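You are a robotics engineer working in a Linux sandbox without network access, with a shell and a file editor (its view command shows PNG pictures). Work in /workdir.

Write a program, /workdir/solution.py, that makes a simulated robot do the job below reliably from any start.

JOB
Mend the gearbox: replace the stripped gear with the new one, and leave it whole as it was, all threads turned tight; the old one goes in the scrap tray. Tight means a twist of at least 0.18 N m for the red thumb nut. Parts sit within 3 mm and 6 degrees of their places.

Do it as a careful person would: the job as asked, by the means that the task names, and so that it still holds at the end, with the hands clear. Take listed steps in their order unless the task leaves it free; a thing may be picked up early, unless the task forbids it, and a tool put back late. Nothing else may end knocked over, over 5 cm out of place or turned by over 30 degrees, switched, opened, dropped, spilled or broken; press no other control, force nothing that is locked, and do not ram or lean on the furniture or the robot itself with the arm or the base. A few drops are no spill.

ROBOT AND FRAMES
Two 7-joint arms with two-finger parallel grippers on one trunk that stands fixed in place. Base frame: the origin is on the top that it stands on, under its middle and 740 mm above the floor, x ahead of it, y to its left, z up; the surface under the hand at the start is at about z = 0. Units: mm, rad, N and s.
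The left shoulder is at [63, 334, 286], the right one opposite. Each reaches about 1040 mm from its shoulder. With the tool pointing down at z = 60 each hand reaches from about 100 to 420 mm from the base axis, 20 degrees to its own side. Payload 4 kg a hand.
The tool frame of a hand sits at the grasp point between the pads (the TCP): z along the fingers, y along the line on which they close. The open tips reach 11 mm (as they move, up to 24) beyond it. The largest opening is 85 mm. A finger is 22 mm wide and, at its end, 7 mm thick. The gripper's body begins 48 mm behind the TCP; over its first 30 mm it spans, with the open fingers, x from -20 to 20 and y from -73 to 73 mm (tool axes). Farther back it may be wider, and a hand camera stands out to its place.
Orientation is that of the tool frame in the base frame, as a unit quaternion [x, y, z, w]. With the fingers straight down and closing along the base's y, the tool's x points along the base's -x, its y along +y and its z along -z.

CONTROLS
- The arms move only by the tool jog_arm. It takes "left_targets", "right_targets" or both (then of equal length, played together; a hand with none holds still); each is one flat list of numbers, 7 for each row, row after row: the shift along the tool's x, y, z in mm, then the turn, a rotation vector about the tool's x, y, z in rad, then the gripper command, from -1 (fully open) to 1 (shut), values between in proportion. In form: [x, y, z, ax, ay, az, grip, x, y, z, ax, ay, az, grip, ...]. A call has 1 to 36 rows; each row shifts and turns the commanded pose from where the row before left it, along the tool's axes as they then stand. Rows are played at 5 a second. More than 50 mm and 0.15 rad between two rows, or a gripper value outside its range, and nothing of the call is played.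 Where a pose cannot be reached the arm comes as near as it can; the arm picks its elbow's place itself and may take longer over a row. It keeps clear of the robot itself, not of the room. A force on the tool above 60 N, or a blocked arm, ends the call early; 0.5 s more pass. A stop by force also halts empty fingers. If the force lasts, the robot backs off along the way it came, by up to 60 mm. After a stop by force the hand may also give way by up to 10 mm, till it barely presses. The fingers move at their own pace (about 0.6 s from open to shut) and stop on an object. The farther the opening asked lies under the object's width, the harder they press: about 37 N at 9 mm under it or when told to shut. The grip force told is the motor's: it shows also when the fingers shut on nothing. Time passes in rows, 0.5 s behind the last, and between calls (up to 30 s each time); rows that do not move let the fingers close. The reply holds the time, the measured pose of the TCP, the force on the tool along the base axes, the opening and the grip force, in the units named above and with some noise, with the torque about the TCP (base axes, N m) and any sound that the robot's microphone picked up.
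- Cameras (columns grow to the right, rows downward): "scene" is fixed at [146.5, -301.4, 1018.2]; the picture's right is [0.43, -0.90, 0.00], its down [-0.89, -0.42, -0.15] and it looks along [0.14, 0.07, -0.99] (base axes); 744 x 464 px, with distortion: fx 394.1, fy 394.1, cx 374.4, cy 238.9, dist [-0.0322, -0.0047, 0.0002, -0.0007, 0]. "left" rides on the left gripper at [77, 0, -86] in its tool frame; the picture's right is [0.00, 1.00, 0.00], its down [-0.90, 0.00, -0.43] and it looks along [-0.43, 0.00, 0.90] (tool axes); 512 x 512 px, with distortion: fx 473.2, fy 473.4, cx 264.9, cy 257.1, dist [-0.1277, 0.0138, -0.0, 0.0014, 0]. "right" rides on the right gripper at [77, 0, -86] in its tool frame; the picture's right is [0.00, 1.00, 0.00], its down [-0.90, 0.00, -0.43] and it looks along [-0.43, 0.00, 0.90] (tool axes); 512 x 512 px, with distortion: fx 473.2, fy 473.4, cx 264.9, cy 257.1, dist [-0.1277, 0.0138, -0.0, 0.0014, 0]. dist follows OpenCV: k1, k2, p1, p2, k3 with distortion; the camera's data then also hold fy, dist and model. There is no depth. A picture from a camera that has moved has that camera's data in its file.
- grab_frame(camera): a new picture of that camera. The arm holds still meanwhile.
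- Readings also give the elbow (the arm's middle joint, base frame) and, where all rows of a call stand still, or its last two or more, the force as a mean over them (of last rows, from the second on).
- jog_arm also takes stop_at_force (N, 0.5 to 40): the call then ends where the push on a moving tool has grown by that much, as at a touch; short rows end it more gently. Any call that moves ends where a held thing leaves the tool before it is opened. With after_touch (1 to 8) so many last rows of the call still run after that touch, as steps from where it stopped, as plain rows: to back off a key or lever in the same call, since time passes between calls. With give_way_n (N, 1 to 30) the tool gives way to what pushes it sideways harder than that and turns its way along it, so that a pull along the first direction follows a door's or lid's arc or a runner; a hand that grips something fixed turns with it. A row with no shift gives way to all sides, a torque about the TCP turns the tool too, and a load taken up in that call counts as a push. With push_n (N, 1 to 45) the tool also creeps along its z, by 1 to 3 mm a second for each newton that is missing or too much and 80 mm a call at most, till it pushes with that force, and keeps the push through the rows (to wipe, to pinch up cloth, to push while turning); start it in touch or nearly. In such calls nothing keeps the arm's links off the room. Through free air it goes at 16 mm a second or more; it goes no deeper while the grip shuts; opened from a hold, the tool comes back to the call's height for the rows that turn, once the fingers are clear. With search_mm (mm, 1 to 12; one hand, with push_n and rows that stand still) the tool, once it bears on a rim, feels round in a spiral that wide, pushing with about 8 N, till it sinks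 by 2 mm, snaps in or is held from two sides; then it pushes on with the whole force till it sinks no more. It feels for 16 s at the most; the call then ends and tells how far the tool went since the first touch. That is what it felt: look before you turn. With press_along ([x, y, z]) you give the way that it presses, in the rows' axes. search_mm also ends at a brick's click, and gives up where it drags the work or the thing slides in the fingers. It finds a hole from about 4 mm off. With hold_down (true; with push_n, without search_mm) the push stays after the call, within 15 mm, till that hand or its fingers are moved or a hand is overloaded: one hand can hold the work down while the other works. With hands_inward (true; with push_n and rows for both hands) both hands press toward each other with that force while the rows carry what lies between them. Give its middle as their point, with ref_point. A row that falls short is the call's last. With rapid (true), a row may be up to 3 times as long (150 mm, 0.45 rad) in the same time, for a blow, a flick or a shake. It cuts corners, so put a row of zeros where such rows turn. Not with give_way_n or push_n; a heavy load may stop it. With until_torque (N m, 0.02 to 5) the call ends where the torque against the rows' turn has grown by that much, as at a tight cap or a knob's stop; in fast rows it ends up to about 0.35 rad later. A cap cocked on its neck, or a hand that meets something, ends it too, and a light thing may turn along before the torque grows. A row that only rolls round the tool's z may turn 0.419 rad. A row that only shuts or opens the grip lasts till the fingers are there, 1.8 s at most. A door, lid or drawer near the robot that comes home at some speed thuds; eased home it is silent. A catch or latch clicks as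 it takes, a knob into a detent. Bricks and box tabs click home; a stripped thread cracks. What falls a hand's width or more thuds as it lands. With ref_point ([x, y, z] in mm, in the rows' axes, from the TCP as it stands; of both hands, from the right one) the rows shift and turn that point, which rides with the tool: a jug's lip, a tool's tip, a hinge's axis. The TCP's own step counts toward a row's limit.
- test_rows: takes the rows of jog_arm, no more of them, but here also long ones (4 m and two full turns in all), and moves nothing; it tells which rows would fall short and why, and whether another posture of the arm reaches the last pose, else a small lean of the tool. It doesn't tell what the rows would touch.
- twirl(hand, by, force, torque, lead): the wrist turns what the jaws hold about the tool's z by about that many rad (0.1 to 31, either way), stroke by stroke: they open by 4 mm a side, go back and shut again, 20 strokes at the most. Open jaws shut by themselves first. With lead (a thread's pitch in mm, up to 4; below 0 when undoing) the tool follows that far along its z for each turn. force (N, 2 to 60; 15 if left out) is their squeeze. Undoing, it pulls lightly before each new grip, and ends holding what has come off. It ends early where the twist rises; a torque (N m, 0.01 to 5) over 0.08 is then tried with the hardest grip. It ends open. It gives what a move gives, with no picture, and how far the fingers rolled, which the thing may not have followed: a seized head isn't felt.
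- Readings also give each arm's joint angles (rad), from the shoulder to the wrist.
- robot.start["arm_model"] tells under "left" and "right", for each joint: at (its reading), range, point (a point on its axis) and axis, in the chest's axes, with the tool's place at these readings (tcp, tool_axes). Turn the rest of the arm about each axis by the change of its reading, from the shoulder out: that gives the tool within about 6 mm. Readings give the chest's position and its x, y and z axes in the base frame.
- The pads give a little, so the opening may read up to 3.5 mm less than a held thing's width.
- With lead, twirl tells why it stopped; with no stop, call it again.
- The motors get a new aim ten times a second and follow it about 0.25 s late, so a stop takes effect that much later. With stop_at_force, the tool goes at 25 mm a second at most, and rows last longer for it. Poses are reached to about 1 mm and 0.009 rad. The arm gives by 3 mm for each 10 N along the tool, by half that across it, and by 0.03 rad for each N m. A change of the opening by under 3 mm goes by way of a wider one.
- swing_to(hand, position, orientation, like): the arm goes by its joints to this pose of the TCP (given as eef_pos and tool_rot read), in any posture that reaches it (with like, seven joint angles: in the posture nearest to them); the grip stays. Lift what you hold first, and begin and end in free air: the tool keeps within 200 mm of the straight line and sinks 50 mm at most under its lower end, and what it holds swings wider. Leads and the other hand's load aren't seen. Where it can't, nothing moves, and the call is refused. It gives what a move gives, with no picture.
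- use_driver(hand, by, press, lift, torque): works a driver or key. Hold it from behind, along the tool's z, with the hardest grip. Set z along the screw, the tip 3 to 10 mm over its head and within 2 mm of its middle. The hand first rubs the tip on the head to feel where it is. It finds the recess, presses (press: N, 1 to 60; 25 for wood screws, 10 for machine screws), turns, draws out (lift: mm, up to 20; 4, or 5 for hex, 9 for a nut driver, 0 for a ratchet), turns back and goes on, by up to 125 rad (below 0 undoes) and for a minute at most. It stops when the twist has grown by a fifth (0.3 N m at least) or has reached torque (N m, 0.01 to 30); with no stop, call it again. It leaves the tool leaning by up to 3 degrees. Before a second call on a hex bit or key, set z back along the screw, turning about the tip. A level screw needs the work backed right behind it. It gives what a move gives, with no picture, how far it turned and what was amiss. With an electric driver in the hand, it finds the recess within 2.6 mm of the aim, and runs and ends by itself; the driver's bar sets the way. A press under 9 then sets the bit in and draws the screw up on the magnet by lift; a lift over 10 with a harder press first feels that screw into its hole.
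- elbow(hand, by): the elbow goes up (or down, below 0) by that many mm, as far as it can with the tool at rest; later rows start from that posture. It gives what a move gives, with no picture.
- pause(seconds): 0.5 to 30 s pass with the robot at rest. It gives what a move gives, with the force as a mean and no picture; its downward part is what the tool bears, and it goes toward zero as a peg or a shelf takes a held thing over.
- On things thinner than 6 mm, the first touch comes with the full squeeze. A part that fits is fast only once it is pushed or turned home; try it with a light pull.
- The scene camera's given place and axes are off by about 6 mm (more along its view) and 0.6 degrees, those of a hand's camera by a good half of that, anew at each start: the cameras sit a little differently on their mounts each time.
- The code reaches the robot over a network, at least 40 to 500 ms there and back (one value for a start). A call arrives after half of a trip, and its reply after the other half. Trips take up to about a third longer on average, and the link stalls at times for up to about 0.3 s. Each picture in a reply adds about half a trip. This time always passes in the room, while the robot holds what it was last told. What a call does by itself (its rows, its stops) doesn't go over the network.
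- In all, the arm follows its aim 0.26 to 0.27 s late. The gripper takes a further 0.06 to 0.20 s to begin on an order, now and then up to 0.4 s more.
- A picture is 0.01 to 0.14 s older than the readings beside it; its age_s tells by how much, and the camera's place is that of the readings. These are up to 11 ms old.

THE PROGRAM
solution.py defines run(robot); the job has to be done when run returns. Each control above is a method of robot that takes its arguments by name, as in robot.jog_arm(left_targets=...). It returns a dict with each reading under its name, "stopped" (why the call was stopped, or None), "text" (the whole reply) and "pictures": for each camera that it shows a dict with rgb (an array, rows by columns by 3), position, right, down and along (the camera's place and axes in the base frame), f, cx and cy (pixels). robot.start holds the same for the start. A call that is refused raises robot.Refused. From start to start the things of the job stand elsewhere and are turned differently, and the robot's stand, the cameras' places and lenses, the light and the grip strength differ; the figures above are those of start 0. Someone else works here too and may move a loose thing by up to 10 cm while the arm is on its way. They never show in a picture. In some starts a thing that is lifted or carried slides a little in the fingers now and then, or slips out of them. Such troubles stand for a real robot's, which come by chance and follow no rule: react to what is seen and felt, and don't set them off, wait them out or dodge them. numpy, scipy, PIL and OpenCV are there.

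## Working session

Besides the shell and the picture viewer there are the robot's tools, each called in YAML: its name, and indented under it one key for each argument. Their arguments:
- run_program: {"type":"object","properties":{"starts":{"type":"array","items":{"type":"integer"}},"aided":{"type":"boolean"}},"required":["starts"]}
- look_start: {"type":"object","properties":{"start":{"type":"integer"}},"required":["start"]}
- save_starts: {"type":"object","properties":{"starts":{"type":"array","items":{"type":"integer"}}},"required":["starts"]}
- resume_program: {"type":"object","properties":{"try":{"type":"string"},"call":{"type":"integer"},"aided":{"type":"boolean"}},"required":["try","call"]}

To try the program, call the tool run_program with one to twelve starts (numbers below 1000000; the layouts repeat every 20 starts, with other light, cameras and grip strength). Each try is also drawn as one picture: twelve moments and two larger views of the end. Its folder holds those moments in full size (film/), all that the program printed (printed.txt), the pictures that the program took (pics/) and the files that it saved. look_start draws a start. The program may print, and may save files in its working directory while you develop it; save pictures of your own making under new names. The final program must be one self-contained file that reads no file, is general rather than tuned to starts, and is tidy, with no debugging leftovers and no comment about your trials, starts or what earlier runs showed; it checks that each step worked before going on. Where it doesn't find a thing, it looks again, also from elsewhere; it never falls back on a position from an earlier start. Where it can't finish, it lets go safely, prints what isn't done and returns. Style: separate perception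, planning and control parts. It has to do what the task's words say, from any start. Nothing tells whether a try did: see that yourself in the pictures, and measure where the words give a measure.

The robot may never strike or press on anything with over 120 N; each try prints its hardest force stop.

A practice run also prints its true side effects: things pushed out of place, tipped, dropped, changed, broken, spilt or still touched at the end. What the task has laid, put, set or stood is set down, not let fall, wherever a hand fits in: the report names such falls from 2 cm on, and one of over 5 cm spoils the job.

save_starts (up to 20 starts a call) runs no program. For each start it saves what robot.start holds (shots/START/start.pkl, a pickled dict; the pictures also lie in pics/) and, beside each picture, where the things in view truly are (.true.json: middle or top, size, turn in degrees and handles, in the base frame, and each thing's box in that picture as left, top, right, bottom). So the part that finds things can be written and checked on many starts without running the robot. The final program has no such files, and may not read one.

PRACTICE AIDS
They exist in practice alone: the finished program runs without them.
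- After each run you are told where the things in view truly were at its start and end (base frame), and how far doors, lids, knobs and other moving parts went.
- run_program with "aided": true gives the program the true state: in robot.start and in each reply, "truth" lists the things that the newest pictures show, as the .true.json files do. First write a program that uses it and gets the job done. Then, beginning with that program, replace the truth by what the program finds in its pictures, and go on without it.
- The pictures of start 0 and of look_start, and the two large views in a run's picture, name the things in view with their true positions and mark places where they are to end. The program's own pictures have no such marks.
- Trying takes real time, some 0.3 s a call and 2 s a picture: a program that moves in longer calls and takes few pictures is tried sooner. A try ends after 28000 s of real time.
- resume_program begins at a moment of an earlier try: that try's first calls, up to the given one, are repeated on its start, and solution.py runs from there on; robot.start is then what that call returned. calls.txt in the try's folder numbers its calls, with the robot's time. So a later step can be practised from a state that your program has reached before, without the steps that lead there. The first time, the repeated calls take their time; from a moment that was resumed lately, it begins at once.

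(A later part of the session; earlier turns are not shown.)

View /workdir/runs/036_start134/film.png

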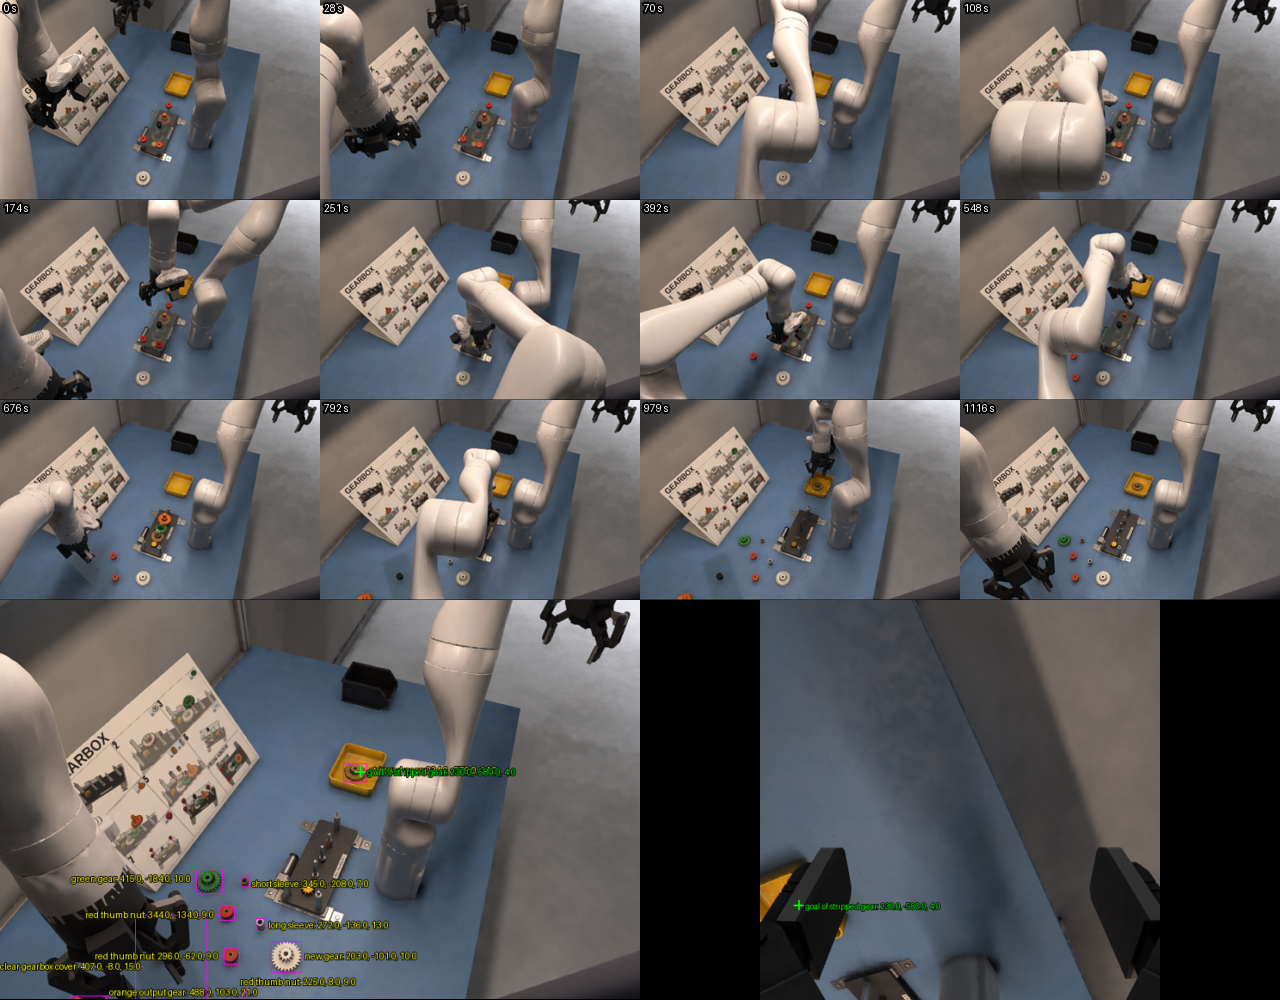

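```bash
cd /workdir; wc -l src/*; cat src/20_planning.py
```

```text
   296 src/00_model.py
   156 src/10_views.py
   177 src/11_fit.py
   144 src/12_survey.py
   118 src/13_search.py
   498 src/20_planning.py
   201 src/30_control.py
   646 src/40_job.py
  2236 total


# ======================================================================================================
# Planning
# ======================================================================================================

LEANS = (0.0, 0.12, -0.12, 0.24, -0.24, 0.35, -0.35)
STEEP_LEANS = (0.5, -0.5)   # with which a hand fetches a part out of a cramped place
MOST_ROLL = 2.6         # of the hand from the middle of its wrist's range
LEAST_BEND = 0.12       # a wrist that comes nearer to being straight throws the elbow aside
TRAVEL_FLOOR = 48.0     # loose things that stand where they are not expected are lower than this
LOW = 165.0             # a hand at this height carries any part over the gearbox
HIGH = 340.0            # a hand at this height is over everything on the table
SHELF = (185.0, 540.0)  # how far the shelf reaches out from the wall, and the height that stays under it
STEEPEST = (-0.9, 1.05)     # the leans between which a fallen part can be turned over
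BERTH = 11.0            # that a travelling hand keeps from everything
LEAST_ROOM = 22.0       # round a part that is set down
THINNEST = 7.0          # fingers that shut farther than this hold nothing
JAW_PLAY = 12.0         # the fingers come down round a part with so much to spare


class Arm:
    """What an arm can reach, judged by the distance from its shoulder to its wrist."""

    def __init__(self, model, chest):
        points = np.array(model["point"]) + chest
        self.upper, self.fore = np.linalg.norm(points[[3, 5]] - points[[1, 3]], axis=1)
        self.shoulder = np.array([*points[0, :2], points[1, 2]])
        self.tool = np.linalg.norm(points[5] - chest - model["tcp"])
        self.nearest, self.farthest = sorted(np.abs(self.upper + self.fore * np.exp(1j * np.array(model["range"][3]))))
        self.most_bend = model["range"][5][1]
        self.roll_sign = -np.sign(np.array(model["axis"][6]) @ np.array(model["tool_axes"][2]))

    def azimuth(self, point):
        return bearing(np.asarray(point[:2]) - self.shoulder[:2])

    def unwound(self, point, heading, joints=None):
        """The heading, give or take whole turns, that the wrist has with these joint angles, or else
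        the one nearest to the middle of its range."""
        middle = self.azimuth(point) + (0 if joints is None else self.roll_sign * joints[6])
        return middle + wrap(heading - middle)

    def polar(self, azimuth, radius, z, roll=0.0, lean=0.0):
        return np.array([*(self.shoulder[:2] + radius * direction(azimuth)), z, azimuth + roll, lean])

    def as_polar(self, stance):
        azimuth, radius = self.azimuth(stance), np.linalg.norm(stance[:2] - self.shoulder[:2])
        return np.array([azimuth, radius, stance[2], stance[3] - azimuth, stance[4]])

    def forearm(self, stance):
        """The frame at the wrist whose x runs along the forearm, when the elbow is at its highest."""
        wrist = carried(tool_frame(stance), (0, 0, -self.tool))
        offset = wrist - self.shoulder
        distance = np.linalg.norm(offset)
        cosine = (distance ** 2 + self.fore ** 2 - self.upper ** 2) / (2 * distance * self.fore)
        slope = np.arcsin(offset[2] / distance) - np.arccos(np.clip(cosine, -1, 1))
        return tool_frame((*wrist, bearing(offset), slope))

    def margin(self, stance):
        """How far the wrist is from the limits of its reach and of its bend; below 0 beyond them."""
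        forearm = self.forearm(stance)
        offset = forearm[:3, 3] - self.shoulder
        distance = np.linalg.norm(offset)
        along, sideways, inward = tool_frame(stance)[:3, 2] @ forearm[:3, :3]
        bend = min(self.most_bend - np.arccos(min(along, 1)), 5 * (np.hypot(max(inward, 0), sideways) - LEAST_BEND))
        return min(distance - self.nearest, self.farthest - distance, np.hypot(*offset[:2]) - 130, 200 * bend)

    def swivel(self, stance, elbow):
        """By how much the elbow is turned aside from its highest place."""
        along = self.forearm(stance)[:3, 3] - self.shoulder
        aside = np.cross(UP, along)
        above = np.cross(along, aside) / np.linalg.norm(along)
        return np.arctan2((elbow - self.shoulder) @ aside, (elbow - self.shoulder) @ above)

    def links(self, stance, elbow=None):
        """The arm as spheres (x, y, z, radius). The elbow, at its highest unless given, has room to sway."""
        forearm = self.forearm(stance)
        elbow = carried(forearm, (-self.fore, 0, 0)) if elbow is None else elbow
        joints = np.column_stack([[self.shoulder, elbow, forearm[:3, 3], stance[:3]], (46, 85, 58, 58)])
        camera = [*carried(tool_frame(stance), HAND_CAMERA), 50]
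        return np.vstack([*np.linspace(joints[:-1], joints[1:], 7)[1:], camera])[1:]


class Bench:
    """The table and all that is known to stand on it."""

    FAR = 40.0      # clearances are not told apart beyond this

    def __init__(self, arms):
        self.map = TableMap()
        self.box = self.tray = None
        self.parts, self.strays = [], []
        self.pillars = [Solid(upright(*foot), HIGH, 56) for foot in [(0, 0)] + [arm.shoulder[:2] for arm in arms]]

    def set_box(self, box):
        """Notes where the gearbox stands, with all its parts in it but the new gear."""
        self.box = box
        seats = [(NUT, (*stud, NUT_SEAT)) for stud in STUDS] + list(SEATS.items())
        self.parts = [Part(kind, box @ upright(*seat), box @ upright(*seat)) for kind, seat in seats]
        self.part(NEW_GEAR).pose, self.part(NEW_GEAR).place = None, "lost"
        self.map.leave_out(Solid(box, 0, half=(106, 82)), 24)

    def set_tray(self, tray):
        self.tray = tray
        self.map.leave_out(Solid(tray, 0, half=(TRAY[0] / 2, TRAY[1] / 2)), 24)

    def part(self, kind):
        return next(part for part in self.parts if part.kind is kind)

    def in_tray(self, part):
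        middle = carried(np.linalg.inv(self.tray), part.kind.middle(part.pose))
        return (np.abs(middle) < (TRAY[0] / 2 - 24, TRAY[1] / 2 - 24, TRAY[2])).all()

    def is_vacant(self, point, without):
        """Whether no other part is known to be at a point."""
        return all(solid.distance(point) > 0 for part in self.parts if part is not without and part.pose is not None
                   for solid in part.kind.solids(part.pose))

    def solids(self, without=None):
        solids = self.pillars + self.strays
        solids += [] if self.box is None else housing_solids(self.box)
        solids += [] if self.tray is None else tray_solids(self.tray)
        for part in self.parts:
            if part is not without and part.place == "lost" and part.pose is not None:
                solids += [Solid(self.box, STUD_TOP + part.kind.height, half=(105, 50))]     # it may be perched there
            elif part is not without and part.place not in ("hand", "lost"):
                solids += part.kind.solids(part.pose)
        return solids

    def to_furniture(self, points):
        """How far points are from the wall and from the shelf on it."""
        wall = self.map.to_wall(points)
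        return np.minimum(wall, np.hypot(np.maximum(wall - SHELF[0], 0), np.maximum(SHELF[1] - points[..., 2], 0)))

    def clearance(self, frames, spheres, without=None, floor=-np.inf):
        """For each frame, how near spheres that ride with it come to anything."""
        frames = np.asarray(frames)
        points = np.einsum("fij,sj->fsi", frames[:, :3, :3], spheres[:, :3]) + frames[:, None, :3, 3]
        radii = np.broadcast_to(spheres[:, 3], points.shape[:2])
        gaps = np.min([self.map.distance(points), points[..., 2] - floor, self.to_furniture(points)], axis=0) - radii
        for solid in self.solids(without):
            reach, size = radii + self.FAR, solid.radius + np.hypot(*solid.half)
            near = points[..., 2] - reach < solid.pose[2, 3] + solid.top
            near &= np.abs(points[..., :2] - solid.pose[:2, 3]).max(axis=-1) < reach + size
            gaps[near] = np.minimum(gaps[near], solid.distance(points[near]) - radii[near])
        return np.minimum(gaps.min(axis=1), self.FAR)

    def room_around(self, points, without=None):
        """How far points of the table are from the nearest thing."""
        solids = self.solids(without) + ([] if self.tray is None else [Solid(self.tray, 0, 20, (45, 35))])
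        return np.min([self.map.room_around(points, 0)] + [solid.flat_distance(points) for solid in solids], axis=0)


@dataclass
class Option:
    """A stance to work at, how far the hand must be able to rise from it, and what speaks against it."""
    stance: np.ndarray
    rise: float
    cost: float = 0.0
    width: float = None         # of a fallen part between the fingers
    turn_to: float = None       # the lean at which that is to be set down

    @property
    def hover(self):
        return raised(self.stance, self.rise)


def rated(bench, arm, options, opening, part=None, least=1.0):
    """The options that the arm reaches and that leave the hand room beside all but the part, the best first."""
    options = [option for option in options if abs(arm.as_polar(option.stance)[3]) <= MOST_ROLL
               and min(arm.margin(option.stance), arm.margin(raised(option.hover, 20))) > 6]
    if not options:
        return []
    gaps = bench.clearance([tool_frame(option.stance) for option in options], hand_spheres(opening), part)
    misses = [] if part is None else part.misses
    for option, gap in zip(options, gaps):
        missed = sum((np.abs(option.stance - miss) < (15, 15, 15, 0.3, 0.4)).all() for miss in misses)
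        cramped = max(0.0, 25 - min(arm.margin(option.stance), arm.margin(option.hover)))
        option.cost += (12 / (max(gap, 0) + 2) + 12 * max(-gap, 0) + 6 * abs(option.stance[4]) + cramped / 20
                        + 0.15 * arm.as_polar(option.stance)[3] ** 2 + 15 * missed)
    return sorted((option for option, gap in zip(options, gaps) if gap >= least), key=lambda option: option.cost)


def nearest(options, former):
    """Of options that were worked out anew, the one whose heading is nearest to that of a former one."""
    if not options:
        raise Retry("the hand has no room there")
    return min(options, key=lambda option: abs(option.stance[3] - former.stance[3]))


def grip_stance(kind, pose, heading, lean):
    """The stance that holds an upright part by the ends of the fingers; at a steep lean, by their lower corners."""
    across = -4 * np.sign(lean) if lean in STEEP_LEANS else 0
    tips = kind.grip_height + (11 - abs(across)) * abs(np.sin(lean))
    pad = min(kind.height - tips, 14) / 2
    on_pads = (across, 0, finger_reach(kind.grip_width) - pad)
    return stance_with(on_pads, carried(pose, (0, 0, tips + pad)), heading, lean)


def rise_from(kind, pose):
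    """How far a part is lifted from where it stands before it travels."""
    return (STUD_TOP + 14 if pose[2, 3] > 15 else TRAVEL_FLOOR + 14) - pose[2, 3] + (8 if kind in (NUT, COVER) else 0)


def grip_headings(kind, pose):
    """The pads lie on two teeth each of a pinion, and along the cover's short or long sides."""
    if kind.pinion:
        return yaw_of(pose) + (np.arange(PINION_TEETH) + 0.5) * TURN / PINION_TEETH
    if kind is COVER:
        return yaw_of(pose) + np.array([1, 3]) * TURN / 4
    return yaw_of(pose) + np.arange(16) * TURN / 16


def grips(bench, arm, part, pose, leans=LEANS):
    """The ways to hold the part when it stands at this pose."""
    kind = part.kind
    options = [Option(grip_stance(kind, pose, arm.unwound(pose[:3, 3], heading), lean), rise_from(kind, pose))
               for lean in leans for heading in grip_headings(kind, pose)]
    return rated(bench, arm, options, kind.grip_width + JAW_PLAY, part)


def lowest_at(lean, points):
    """The height, from the TCP, of the lowest of points that ride with a hand at this lean."""
    return carried(tool_frame((0, 0, 0, 0, lean)), points)[:, 2].min()


def righting(kind, lean, tilt):
    """The lean at which to set down a fallen part, held at this lean and tilted by so much towards the
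    heading, and a cost: upright if that can be reached, else on its side, else only in a better place."""
    best = np.clip(lean + tilt, *STEEPEST)
    left = abs(lean + tilt - best)
    if left < (1.2 if kind.teeth else STANDING):
        return best, 8 * left
    if abs(tilt) > 1.9 and left < np.pi / 2:
        return lean + tilt - np.copysign(np.pi / 2, tilt), 12
    return lean, 24


def side_grips(bench, arm, part, play, least):
    """The ways to hold a fallen part by its widest tier. Where the fingers close across its axis, leaning
    the hand turns it towards upright; any other grip only serves to take it to a better place.
    The fingers come down with this play, and with the least room."""
    kind, pose = part.kind, part.pose
    middle, body = carried(pose, (0, 0, np.mean(max(kind.tiers)[1:]))), carried(pose, kind.rims(12))
    found = []
    for heading in arm.unwound(middle, bearing(pose[:2, 2]) + np.arange(12) * TURN / 12):
        closing = direction(heading + TURN / 4)
        width = 2 * np.abs((body - middle)[:, :2] @ closing).max()
        fingers, options = np.vstack(finger_bodies(width, 0)), []
        tilt = np.arctan2(pose[:2, 2] @ direction(heading), pose[2, 2])
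        tilts = [tilt, tilt - np.copysign(np.pi if kind.reversible else TURN, tilt)]
        for lean, across in product(np.arange(STEEPEST[0], STEEPEST[1] + 0.01, 0.15), (-8, -4, 0, 4, 8)):
            turn_to, cost = min((righting(kind, lean, tilt) for tilt in tilts), key=lambda way: way[1])
            if abs(pose[:2, 2] @ closing) > STANDING:
                turn_to, cost = lean, 28
            ways = []
            for depth in (3, 5, 7, 10):
                stance = stance_with((across, 0, finger_reach(width) - depth), middle, heading, lean)
                held = carried(np.linalg.inv(tool_frame(stance)), body)
                drop = max(lowest_at(turn_to, held) - lowest_at(turn_to, fingers), 0)
                if stance[2] + lowest_at(lean, fingers) > 1.5 and drop < 12:
                    off_middle = abs(across) + abs(depth - 7)
                    ways.append(Option(stance, 75, cost + drop / 2 + off_middle / 6, width, turn_to))
            options += sorted(ways, key=lambda option: option.cost)[:1]
        found += rated(bench, arm, options, width + play, part, least)[:8]
    return sorted(found, key=lambda option: option.cost)


def stance_holding(arm, hold, pose):
    """The stance that brings a held part to an upright pose."""
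    heading = yaw_of(pose) - yaw_of(tool_frame((0, 0, 0, 0, hold.lean)) @ hold.pose)
    return stance_with(hold.pose[:3, 3], pose[:3, 3], arm.unwound(pose[:3, 3], heading), hold.lean)


def meshed_seat(bench, part):
    """A part's seat; a gear's is turned so that its wheel meshes with the pinion that drives it.
    A gear's yaw is that of a tooth of its pinion and of a gap in its wheel."""
    driver = {GREEN_GEAR: NEW_GEAR, ORANGE_GEAR: GREEN_GEAR}.get(part.kind)
    if driver is None:
        return part.seat
    turned = wrap(yaw_of(bench.part(driver).pose) - yaw_of(bench.box), TURN / PINION_TEETH)
    return part.seat @ upright(0, 0, 0, -turned * PINION_TEETH / part.kind.teeth)


def placings(bench, arm, hold):
    """The ways to put a held part on its seat."""
    kind, seat = hold.part.kind, meshed_seat(bench, hold.part)
    count = 1 if kind is COVER else kind.teeth or 16
    options = [Option(stance_holding(arm, hold, seat @ upright(0, 0, 0, i * TURN / count)), rise_from(kind, seat))
               for i in range(count)]
    return rated(bench, arm, options, hold.width + JAW_PLAY, hold.part)


def jiggle(arm, hold, pose, radius):
    """Stances that move a held part in circles of up to this radius about a pose, and rock it."""
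    rock = 0.14 if hold.part.kind.teeth else 0.012
    return [stance_holding(arm, hold, pose @ upright(*radius * np.sin(np.pi * share) * direction(4 * TURN * share), 0,
                                                     rock * np.sin(1.5 * TURN * share)))
            for share in np.arange(1, 33) / 32]


def settings(bench, arm, hold, lean, spot):
    """The ways to bring a held part down on a spot (x, y, z) with the hand at this lean."""
    kind = hold.part.kind
    lowest = lowest_at(lean, np.vstack([carried(hold.pose, kind.rims(12)), *finger_bodies(hold.width, 0)]))
    rise, options = rise_from(kind, rigid(spot)), []
    for roll in np.arange(-5, 6) * 0.5:
        stance = stance_with(kind.middle(hold.pose), spot, arm.azimuth(spot) + roll, lean)
        top_outward = (tool_frame(stance) @ hold.pose)[:2, 2] @ direction(arm.azimuth(spot))
        options.append(Option(at_height(stance, spot[2] - lowest), rise, 4 * max(top_outward, 0)))
    return rated(bench, arm, options, hold.width + JAW_PLAY, hold.part)


def free_spots(bench, arms, part):
    """Points of the table with room for the part, those that are roomy and handy for the arms first."""
    spots = bench.map.cells[::3, ::3].reshape(-1, 2)
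    room = bench.room_around(spots, part) - (PLATE[1] / 2 if part.kind is COVER else part.kind.radius)
    cost = (np.linalg.norm(spots - bench.box[:2, 3], axis=1)
            + 3 * np.maximum(0, 65 - room) + 6 * np.maximum(0, 45 - room)
            + 2 * np.maximum(0, 150 - bench.map.room_around(spots, 100))
            + 3 * np.maximum(0, arms[0].shoulder[0] + 110 - spots[:, 0])
            + 2 * np.maximum(0, SHELF[0] + 60 - bench.map.to_wall(spots)))
    usable = room > LEAST_ROOM
    for arm in arms:
        radius = np.linalg.norm(spots - arm.shoulder[:2], axis=1)
        cost += 2 * np.maximum(0, np.abs(radius - 460) - 130) + 6 * np.maximum(0, np.abs(radius - 460) - 200)
        usable &= radius < arm.farthest
    return [np.append(spots[i], 0) for i in np.argsort(cost) if usable[i]]


def parkings(bench, arms, hold, lean, accept=None):
    """Ways for the first of the arms to set a held part down on free table, at one spot after another."""
    rim, given = carried(hold.pose, hold.part.kind.spheres()[:, :3]), []
    for least, spot in product((30, 14), free_spots(bench, arms, hold.part)[:400]):
        if any(np.linalg.norm(spot - other) < 60 for other in given):
            continue
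        options = settings(bench, arms[0], hold, lean, spot)
        if options and hold.part.kind is COVER:
            rims = np.array([carried(tool_frame(option.stance), rim) for option in options])
            gaps = bench.room_around(rims, hold.part).min(axis=1)
            options = [option for option, gap in zip(options, gaps) if gap > least]
        if options and (accept is None or accept(rigid(spot))):
            given.append(spot)
            yield from options[:2]


def sweep(arm, *stances):
    """Close stances on the way that swings the arm round its shoulder from each stance to the next."""
    way = []
    for start, end in zip(stances, stances[1:]):
        first, last = arm.as_polar(start), arm.as_polar(end)
        length = np.hypot(np.linalg.norm((last - first)[1:3]), (last[0] - first[0]) * max(first[1], last[1]))
        count = int(max(length / 40, (abs(end[3] - start[3]) + abs(end[4] - start[4])) / 0.13)) + 1
        way += [arm.polar(*(first + (last - first) * (i + 1) / count)) for i in range(count)]
    return way


class Router:
    """Finds ways through the air for a hand and its load, past the things on the bench and the other arm."""

    def __init__(self, bench, arm, spheres, other_links):
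        self.bench, self.arm, self.spheres, self.other_links = bench, arm, spheres, other_links

    def room(self, stances, **options):
        return self.bench.clearance([tool_frame(stance) for stance in stances], self.spheres, **options)

    def elbow_room(self, stances):
        """For each stance, how near the arm comes to the other arm or to the furniture."""
        links, other = np.array([self.arm.links(stance) for stance in stances]), self.other_links
        apart = (np.linalg.norm(links[:, :, None, :3] - other[:, :3], axis=-1) - other[:, 3]).min(axis=2)
        return (np.minimum(apart, self.bench.to_furniture(links[..., :3])) - links[..., 3]).min(axis=1)

    def easing(self, stance):
        """The stance, and those that take a steep lean out of the hand on the spot as far as it has room."""
        way = [stance] + between(stance, [*stance[:4], np.clip(stance[4], min(LEANS), max(LEANS))], 1, 0.13)
        free = (self.room(way[1:]) > 2) & [self.arm.margin(step) > 2 for step in way[1:]] & (abs(stance[4]) > 0.4)
        return way[:1 + np.cumprod(free).sum()]

    def routes(self, start, goal, ceiling, roundabout):
        """Routes from start to goal, the lowest first; roundabout ones too if so told. Each is a way up and
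        a way across and down. They keep a berth from everything, except near an end that has no such room."""
        arm, berth = self.arm, BERTH if roundabout else 2 * BERTH
        out, back = self.easing(start), self.easing(goal)
        elbow_room = self.elbow_room(out + back)
        least_elbow_room, least_margin = min(0, elbow_room[:len(out)].min() - 5), min(2, arm.margin(start) - 2)
        if elbow_room.min() <= least_elbow_room:
            return
        lowest = min(start[2], goal[2])
        for z in np.arange(lowest, max(start[2], goal[2], ceiling) + 25, 25):
            first, last = (at_height(end, max(end[2], z)) for end in (out[-1], back[-1]))
            if z > lowest and min(arm.margin(first), arm.margin(last)) < least_margin:
                continue
            ends = self.room([raised(end, by) for end in (first, last) for by in (0, 30, 60)])
            least = np.clip(ends.reshape(2, 3).max(axis=1) - 2, (-2, 2), berth)
            if (ends[::3] <= least).any():
                continue
            for stops in chain([[]], detours(arm, first, last) if roundabout else []):
                way = sweep(arm, first, *stops, last)
                growth = 2 * np.arange(len(way))
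                need = np.minimum(least[0] + growth, least[1] + growth[::-1]).clip(max=berth)
                if (all(arm.margin(stance) > least_margin for stance in way)
                        and (self.room(way, floor=TRAVEL_FLOOR) > need).all()
                        and self.elbow_room(way).min() > least_elbow_room):
                    yield out[1:] + [first], [first, *way, last, *back[::-1]]
                    break


def detours(arm, first, last):
    """Lists of stops on the way from one stance to another."""
    ends = np.array([arm.as_polar(first), arm.as_polar(last)])
    ends[:, 2] = ends[:, 2].max()
    middle = ends.mean(axis=0)
    for radius in sorted(range(260, 700, 60), key=lambda radius: abs(radius - middle[1])):
        yield [arm.polar(middle[0], radius, *middle[2:])]
        yield [arm.polar(end[0], radius, *end[2:]) for end in ends]
    for azimuth, radius in product((middle[0], *ends[:, 0]), (450, 340, 560)):
        yield [arm.polar(azimuth, radius, *end[2:]) for end in ends]
    for aside, azimuth in product((0.3, -0.3, 0.6, -0.6), ends[:, 0]):
        yield [arm.polar(azimuth + aside, *end[1:]) for end in ends]


def viewpoints(bench, arm, target, distance, rolls):
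    """For each roll, a stance from which the camera looks down at the target, if the arm has one."""
    stances = []
    for roll in rolls:
        options = [Option(stance_with(HAND_CAMERA + (distance + more) * np.array([-0.33, 0, 0.944]), target,
                                      arm.azimuth(target) + roll, lean), 0, more / 30)
                   for lean in (0.0, 0.2, -0.2, 0.35, -0.35) for more in (0, 40, 80)]
        stances += [option.stance for option in rated(bench, arm, options, OPEN, least=2 * BERTH)[:1]]
    return stances


def lookouts(bench, arm):
    """Points spread over the arm's own side of the table that it can look at from high up."""
    points = np.array([arm.polar(azimuth, radius, 0)[:3] for radius, step in ((300, 0.8), (540, -0.45), (780, 0.32))
                       for azimuth in np.arange(-1.9, 1.91, abs(step))[::int(np.sign(step))]])
    bare = bench.map.cells[bench.map.height == 0]
    points = points[points[:, 1] * np.sign(arm.shoulder[1]) > -100]
    return [point for point in points if (np.linalg.norm(bare - point[:2], axis=1) < 100).any()]


def resting_stances(bench, arm, present, other, busy):
    """Stances high up that keep an arm away from the other as that works at the busy points, the best first."""
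    stances = np.array([arm.polar(azimuth, radius, HIGH) for azimuth in np.arange(-20, 21) * 0.1
                        for radius in (300, 380, 460)])
    stances = stances[bench.map.to_wall(stances) > SHELF[0] + 70]
    shares = np.linspace(0, 1, 6)[:, None, None]
    own, others = (who.shoulder[:2] + shares * (np.asarray(ends)[:, :2] - who.shoulder[:2])
                   for who, ends in ((arm, stances), (other, busy)))
    gaps = np.linalg.norm(own[:, :, None] - others.reshape(-1, 2), axis=-1).min(axis=2)
    cost = np.maximum(0, 420 - gaps).sum(axis=0) + 0.2 * np.linalg.norm(stances[:, :3] - present[:3], axis=1)
    return stances[np.argsort(cost)]


def nut_stance(nut, heading, lean, turned=0.0):
    """The stance that holds a nut on its stud when it is undone by this angle."""
    height = NUT_SEAT + np.clip(turned, 0, THREAD + TURN) / TURN * PITCH
    return grip_stance(NUT, upright(*nut.seat[:2, 3], height), heading, lean)


def arc(start, end, lean):
    """Headings from start to end, start left out, a row apart; a leaning hand turns more slowly."""
    return np.linspace(start, end, int(abs(end - start) / (0.4 if lean == 0 else 0.135)) + 2)[1:]


def turning_span(bench, arm, nut, lean):
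    """The widest span of headings through which a hand at this lean can turn a nut."""
    headings = arm.azimuth(nut.seat[:3, 3]) + np.linspace(-2.2, 2.2, 23)
    stances = [nut_stance(nut, heading, lean) for heading in headings]
    free = bench.clearance([tool_frame(stance) for stance in stances], hand_spheres(NUT.grip_width + JAW_PLAY), nut) > 2
    free &= [min(arm.margin(stance), arm.margin(raised(stance, 50))) > 6 for stance in stances]
    runs = [(first, last) for first, last in combinations(range(len(headings)), 2) if free[first:last + 1].all()]
    return headings[list(max(runs, key=lambda run: run[1] - run[0], default=(11, 11)))]


def nut_lean(bench, arm, nut):
    """The lean with which a nut is best turned."""
    def merit(lean):
        return np.ptp(turning_span(bench, arm, nut, lean)) * (1.6 if lean == 0 else 1 - abs(lean))

    return max(LEANS, key=merit)


def tray_spots(tray):
    return carried(tray, [(x, y, TRAY_FLOOR) for x, y in ((0, 0), (18, 0), (-18, 0), (0, 10), (0, -10))])


def leans_for(bench, arm, part, pose, leans=LEANS):
    """Those of the leans with which an arm can hold the part at a pose."""
    return {option.stance[4] for option in grips(bench, arm, part, pose, leans)}


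def leans_at_goal(bench, arm, part, goal):
    if goal == "tray":
        return set().union(*(leans_for(bench, arm, part, rigid(spot)) for spot in tray_spots(bench.tray)[:3]))
    if goal == "seat":
        return {nut_lean(bench, arm, part)} if part.kind is NUT else leans_for(bench, arm, part, part.seat)
    return set(LEANS)
```

```bash
cd /workdir; sed -n '560,700p' runs/036_start134/calls.txt | awk '{printf "%s:%s:%s  ", $1,$2,$4} END {print ""}'; awk 'NR>600{print $4}' runs/036_start134/calls.txt | uniq -c | tr '\n' ';' | cut -c1-3000; echo; cat src/30_control.py
```

```text
560:959.0:pause  561:959.1:grab_frame  562:963.0:jog_arm  563:963.2:test_rows  564:969.8:jog_arm  565:970.9:pause  566:970.9:grab_frame  567:971.8:jog_arm  568:974.3:jog_arm  569:976.7:jog_arm  570:977.6:jog_arm  571:978.8:jog_arm  572:979.9:pause  573:980.9:pause  574:981.0:grab_frame  575:982.4:pause  576:982.4:grab_frame  577:982.7:test_rows  578:987.5:jog_arm  579:989.9:elbow  580:990.4:test_rows  581:990.6:test_rows  582:998.1:test_rows  583:998.3:test_rows  584:998.5:test_rows  585:998.7:test_rows  586:998.9:test_rows  587:999.1:test_rows  588:999.3:test_rows  589:999.5:test_rows  590:999.6:test_rows  591:999.8:test_rows  592:1000.0:test_rows  593:1000.2:test_rows  594:1000.4:test_rows  595:1000.6:test_rows  596:1000.8:test_rows  597:1001.1:test_rows  598:1001.2:test_rows  599:1001.4:test_rows  600:1001.6:test_rows  601:1001.8:test_rows  602:1002.0:test_rows  603:1002.2:test_rows  604:1002.4:test_rows  605:1002.6:test_rows  606:1002.8:test_rows  607:1003.0:test_rows  608:1003.2:test_rows  609:1003.4:test_rows  610:1003.6:test_rows  611:1003.8:test_rows  612:1004.0:test_rows  613:1004.2:test_rows  614:1004.4:test_rows  615:1004.6:test_rows  616:1004.8:test_rows  617:1005.0:test_rows  618:1005.2:test_rows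  619:1005.4:test_rows  620:1005.6:test_rows  621:1005.8:test_rows  622:1006.0:test_rows  623:1006.2:test_rows  624:1006.4:test_rows  625:1006.6:test_rows  626:1006.8:test_rows  627:1007.0:test_rows  628:1007.2:test_rows  629:1007.5:test_rows  630:1007.7:test_rows  631:1007.9:test_rows  632:1008.1:test_rows  633:1008.2:test_rows  634:1008.4:test_rows  635:1008.5:test_rows  636:1008.6:test_rows  637:1008.7:test_rows  638:1008.9:test_rows  639:1009.1:test_rows  640:1009.3:test_rows  641:1009.5:test_rows  642:1010.4:elbow  643:1010.7:test_rows  644:1010.8:test_rows  645:1010.9:test_rows  646:1011.2:test_rows  647:1014.6:test_rows  648:1015.0:test_rows  649:1015.1:test_rows  650:1015.4:test_rows  651:1015.6:test_rows  652:1015.7:test_rows  653:1015.8:test_rows  654:1016.1:test_rows  655:1016.4:test_rows  656:1016.7:test_rows  657:1017.0:test_rows  658:1017.1:test_rows  659:1017.2:test_rows  660:1017.5:test_rows  661:1018.4:elbow  662:1026.4:jog_arm  663:1027.5:pause  664:1028.4:elbow  665:1029.5:elbow  666:1029.5:test_rows  667:1029.6:test_rows  668:1029.7:test_rows  669:1029.7:test_rows  670:1029.8:test_rows  671:1029.9:test_rows  672:1029.9:test_rows  673:1030.0:test_rows  674:1030.1:test_rows  675:1030.1:test_rows  676:1030.2:test_rows  677:1030.3:test_rows  678:1030.3:test_rows  679:1030.4:test_rows  680:1030.5:test_rows  681:1030.5:test_rows  682:1030.6:test_rows  683:1030.7:test_rows  684:1030.7:test_rows  685:1030.8:test_rows  686:1030.9:test_rows  687:1030.9:test_rows  688:1031.0:test_rows  689:1031.0:test_rows  690:1031.1:test_rows  691:1031.2:test_rows  692:1031.3:test_rows  693:1031.3:test_rows  694:1031.4:test_rows  695:1031.4:test_rows  696:1031.5:test_rows  697:1031.6:test_rows  698:1031.6:test_rows  699:1031.7:test_rows  700:1031.8:test_rows  
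     41 test_rows;      1 elbow;     18 test_rows;      1 elbow;      1 jog_arm;      1 pause;      2 elbow;    124 test_rows;      1 elbow;     72 test_rows;      1 elbow;    124 test_rows;      1 elbow;     72 test_rows;      1 elbow;    124 test_rows;      1 elbow;     72 test_rows;      1 elbow;    124 test_rows;      1 elbow;     72 test_rows;      1 elbow;    124 test_rows;      1 elbow;     72 test_rows;      1 elbow;    124 test_rows;



# ======================================================================================================
# Control
# ======================================================================================================

class Hand:
    """One arm: keeps track of the pose it was told, and plays stances as rows."""

    ROWS_PER_CALL = 36
    SHIFT, TURN_STEP, ROLL_STEP = 45.0, 0.14, 0.41

    def __init__(self, robot, side):
        self.robot, self.side = robot, side
        self.arm = Arm(robot.start["arm_model"][side], robot.start["chest position"])
        self.pose = self.force = self.moment = self.width = self.joints = self.elbow = None     # as last read
        self.aim = self.stance = None                                                           # as last told
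        self.opening = OPEN
        self.hold = self.stopped = None
        self._read(robot.start)
        self._take_up(0.0)
        self.camera = Camera(np.linalg.inv(self.pose) @ camera_pose(robot.start["pictures"][side]))

    def _read(self, reply):
        def reading(name):
            return np.array(reply[f"{self.side}_{name}"], float)

        self.pose = rigid(reading("eef_pos"), Rotation.from_quat(reading("tool_rot")).as_rotvec())
        self.force, self.moment, self.width = reading("ft_force"), reading("moment"), float(reading("gripper_width"))
        self.joints, self.elbow = reading("joint angles"), reading("elbow")

    def _take_up(self, lean):
        """Goes on from the measured pose, after the arm has ended elsewhere than it was told."""
        self.aim = self.pose.copy()
        measured = np.arctan2(self.pose[2, 0], -self.pose[2, 2])
        heading = self.arm.unwound(self.pose[:2, 3], bearing(self.pose[:2, 1]) + TURN / 4, self.joints)
        self.stance = np.array([*self.pose[:3, 3], heading, lean if abs(measured - lean) < 0.02 else measured])

    @staticmethod
    def _rows(aim, steps, long_rows=False):
        """The rows for steps (stance, opening), rounded as the robot rounds them, and the aim after each."""
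        rows, aims = [], []
        for stance, opening in steps:
            step = np.linalg.inv(aim) @ tool_frame(stance)
            shift, turn = step[:3, 3], Rotation.from_matrix(step[:3, :3]).as_rotvec()
            if not long_rows and abs(turn[2]) > 0.145 and np.hypot(*turn[:2]) < 0.02:
                turn[:2] = shift[:2] = 0
            elif not long_rows:
                turn *= 0.148 / max(np.linalg.norm(turn), 0.148)
            shift, turn = shift.round(1), turn.round(3)
            aim = aim @ rigid(shift, turn)
            rows += [*shift.tolist(), *turn.tolist(), round(1 - 2 * float(opening) / OPEN, 3)]
            aims.append(aim)
        return rows, aims

    def _miss(self, aim):
        """How far the hand is from an aim, where 1 is more than its give and play can account for."""
        off = np.linalg.inv(aim) @ self.pose
        return np.hypot(np.linalg.norm(off[:3, 3]) / 7, Rotation.from_matrix(off[:3, :3]).magnitude() / 0.06)

    def _play_call(self, steps, options):
        before = self.aim
        rows, aims = self._rows(before, steps)
        try:
            reply = self.robot.jog_arm(**{f"{self.side}_targets": rows}, **options)
        except self.robot.Refused as refusal:
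            raise Retry(f"a move of the {self.side} arm was refused: {refusal}") from refusal
        self._read(reply)
        self.stopped = reply["stopped"]
        last = int(np.argmin([self._miss(aim) for aim in aims])) if self.stopped else len(steps) - 1
        self.aim, self.stance, self.opening = aims[last], np.array(steps[last][0]), steps[last][1]
        if self.stopped and "row's line" in self.stopped:
            way = aims[-1][:3, 3] - before[:3, 3]
            shift = way * (way @ (self.pose[:3, 3] - self.aim[:3, 3])) / max(way @ way, 1e-9)
            self.aim, self.stance = rigid(shift) @ self.aim, self.stance + [*shift, 0, 0]
            return False
        if not self.stopped and self._miss(self.aim) > 1:
            self.settle()
        if self.stopped or self._miss(self.aim) > 1 or "push_n" in options:
            self._take_up(self.stance[4])
            return False
        return True

    def play(self, steps, **options):
        """Plays steps (stance, opening). Tells whether all were played, with no stop and none falling short."""
        off = np.abs(self.aim[:3] - tool_frame(self.stance)[:3]).max(axis=0)
        if off @ (50, 50, 50, 1) > 0.3:
            steps = [(self.stance, self.opening)] * (1 + int(12 * off[:3].max())) + steps
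        played = all(self._play_call(steps[first:first + self.ROWS_PER_CALL], options)
                     for first in range(0, len(steps), self.ROWS_PER_CALL))
        if self.hold and self.opening == 0 and not self.holding:
            raise Retry(f"the {self.hold.part.name} is not in the fingers")
        return played

    def steps(self, path, opening=None, shift=SHIFT, start=None):
        start, stances = self.stance if start is None else start, []
        for end in path:
            on_the_spot = start[4] == end[4] == 0 and np.allclose(start[:3], end[:3], rtol=0, atol=(0.01, 0.01, 1))
            stances += between(start, end, shift, self.ROLL_STEP if on_the_spot else self.TURN_STEP)
            start = end
        return [(stance, self.opening if opening is None else opening) for stance in stances]

    def move(self, *path, shift=SHIFT, **options):
        return self.play(self.steps(path, shift=shift), **options)

    def travel(self, up, across, opening=None):
        """Follows a route in legs. Turning the hand takes the elbow aside, so that is lifted before each."""
        steps = self.steps(up) + self.steps(across, opening, start=up[-1])
        stances = [self.stance] + [stance for stance, _ in steps]
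        turns = np.diff([self.arm.as_polar(stance)[3:] for stance in stances], axis=0)
        legs = np.cumsum(np.abs(turns) @ (1, 4)) // 2.4
        for leg in np.unique(legs):
            self.lift_elbow()
            if not self.play([step for step, number in zip(steps, legs) if number == leg]):
                return False
        return True

    def feel_to(self, stance, force, step=4.0):
        """Goes to the stance unless the hand meets something first; tells whether it got there."""
        return self.move(stance, shift=step, stop_at_force=force)

    def press(self, path, force, **options):
        """Follows the stances while it pushes down with this force."""
        self.move(*path, push_n=force, press_along=(-self.aim[2, :3]).round(3).tolist(), **options)

    def pause(self):
        self._read(self.robot.pause(seconds=0.5))

    def settle(self):
        """Waits till the hand has stopped creeping."""
        for _ in range(5):
            before = self.pose
            self.pause()
            if np.linalg.norm((self.pose - before)[:3, 3]) < 0.4:
                break

    def align(self, stance):
        """Goes to a stance in free air and takes out what the arm misses it by."""
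        if not self.move(stance):
            raise Retry(f"the {self.side} hand did not get in line: {self.stopped}")
        for _ in range(3):
            self.settle()
            miss = (self.pose - tool_frame(stance))[:3]
            tips_aside = np.linalg.norm(miss[:2] @ (0, 0, 25, 1))
            if tips_aside < 0.4 and abs(miss[2, 3]) < 1 and np.abs(miss[:, :3]).max() < 0.006:
                break
            self.aim = rigid(-0.2 * miss[:, 3]) @ self.pose
            self.play([])

    def set_opening(self, opening):
        self.play([(self.stance, opening)])

    def twist(self, point):
        """The torque that the hand holds against about the vertical through a point, as a mean of two readings."""
        def reading():
            return self.moment[2] + np.cross(self.pose[:3, 3] - point, self.force)[2] / 1000

        first = reading()
        self.pause()
        return (first + reading()) / 2

    def can_follow(self, path):
        """Asks the robot whether the arm can follow the stances from where it is."""
        thinned = path[:1] + path[1:-3:len(path) // 20 + 2] + path[1:][-3:]
        steps = [(stance, self.opening) for start, end in zip([self.stance] + thinned, thinned)
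                 for stance in between(start, end, 1000, 0.9)]
        rows, _ = self._rows(self.aim, steps, long_rows=True)
        try:
            return "every row is in reach" in self.robot.test_rows(**{f"{self.side}_targets": rows})["text"]
        except self.robot.Refused:
            return False

    def lift_elbow(self):
        """Brings the elbow back up if it is turned aside."""
        if abs(self.arm.swivel(self.stance, self.elbow)) > (0.3 if self.hold else 0.18):
            try:
                self._read(self.robot.elbow(hand=self.side, by=300))
            except self.robot.Refused:
                return
            self._take_up(self.stance[4])

    def look(self):
        self.settle()
        picture = self.robot.grab_frame(camera=self.side)["pictures"][self.side]
        return View(picture, self.camera, self.pose, self.width)

    def spheres(self, opening=None):
        """The hand and its load."""
        if self.hold is None:
            return hand_spheres(self.opening if opening is None else opening)
        load = self.hold.part.kind.spheres()
        load[:, :3] = carried(self.hold.pose, load[:, :3])
        return np.vstack([hand_spheres(self.hold.width), load])

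    @property
    def load_pose(self):
        return self.pose @ self.hold.pose

    @property
    def holding(self):
        return self.hold is not None and self.opening == 0 and self.width > THINNEST
```

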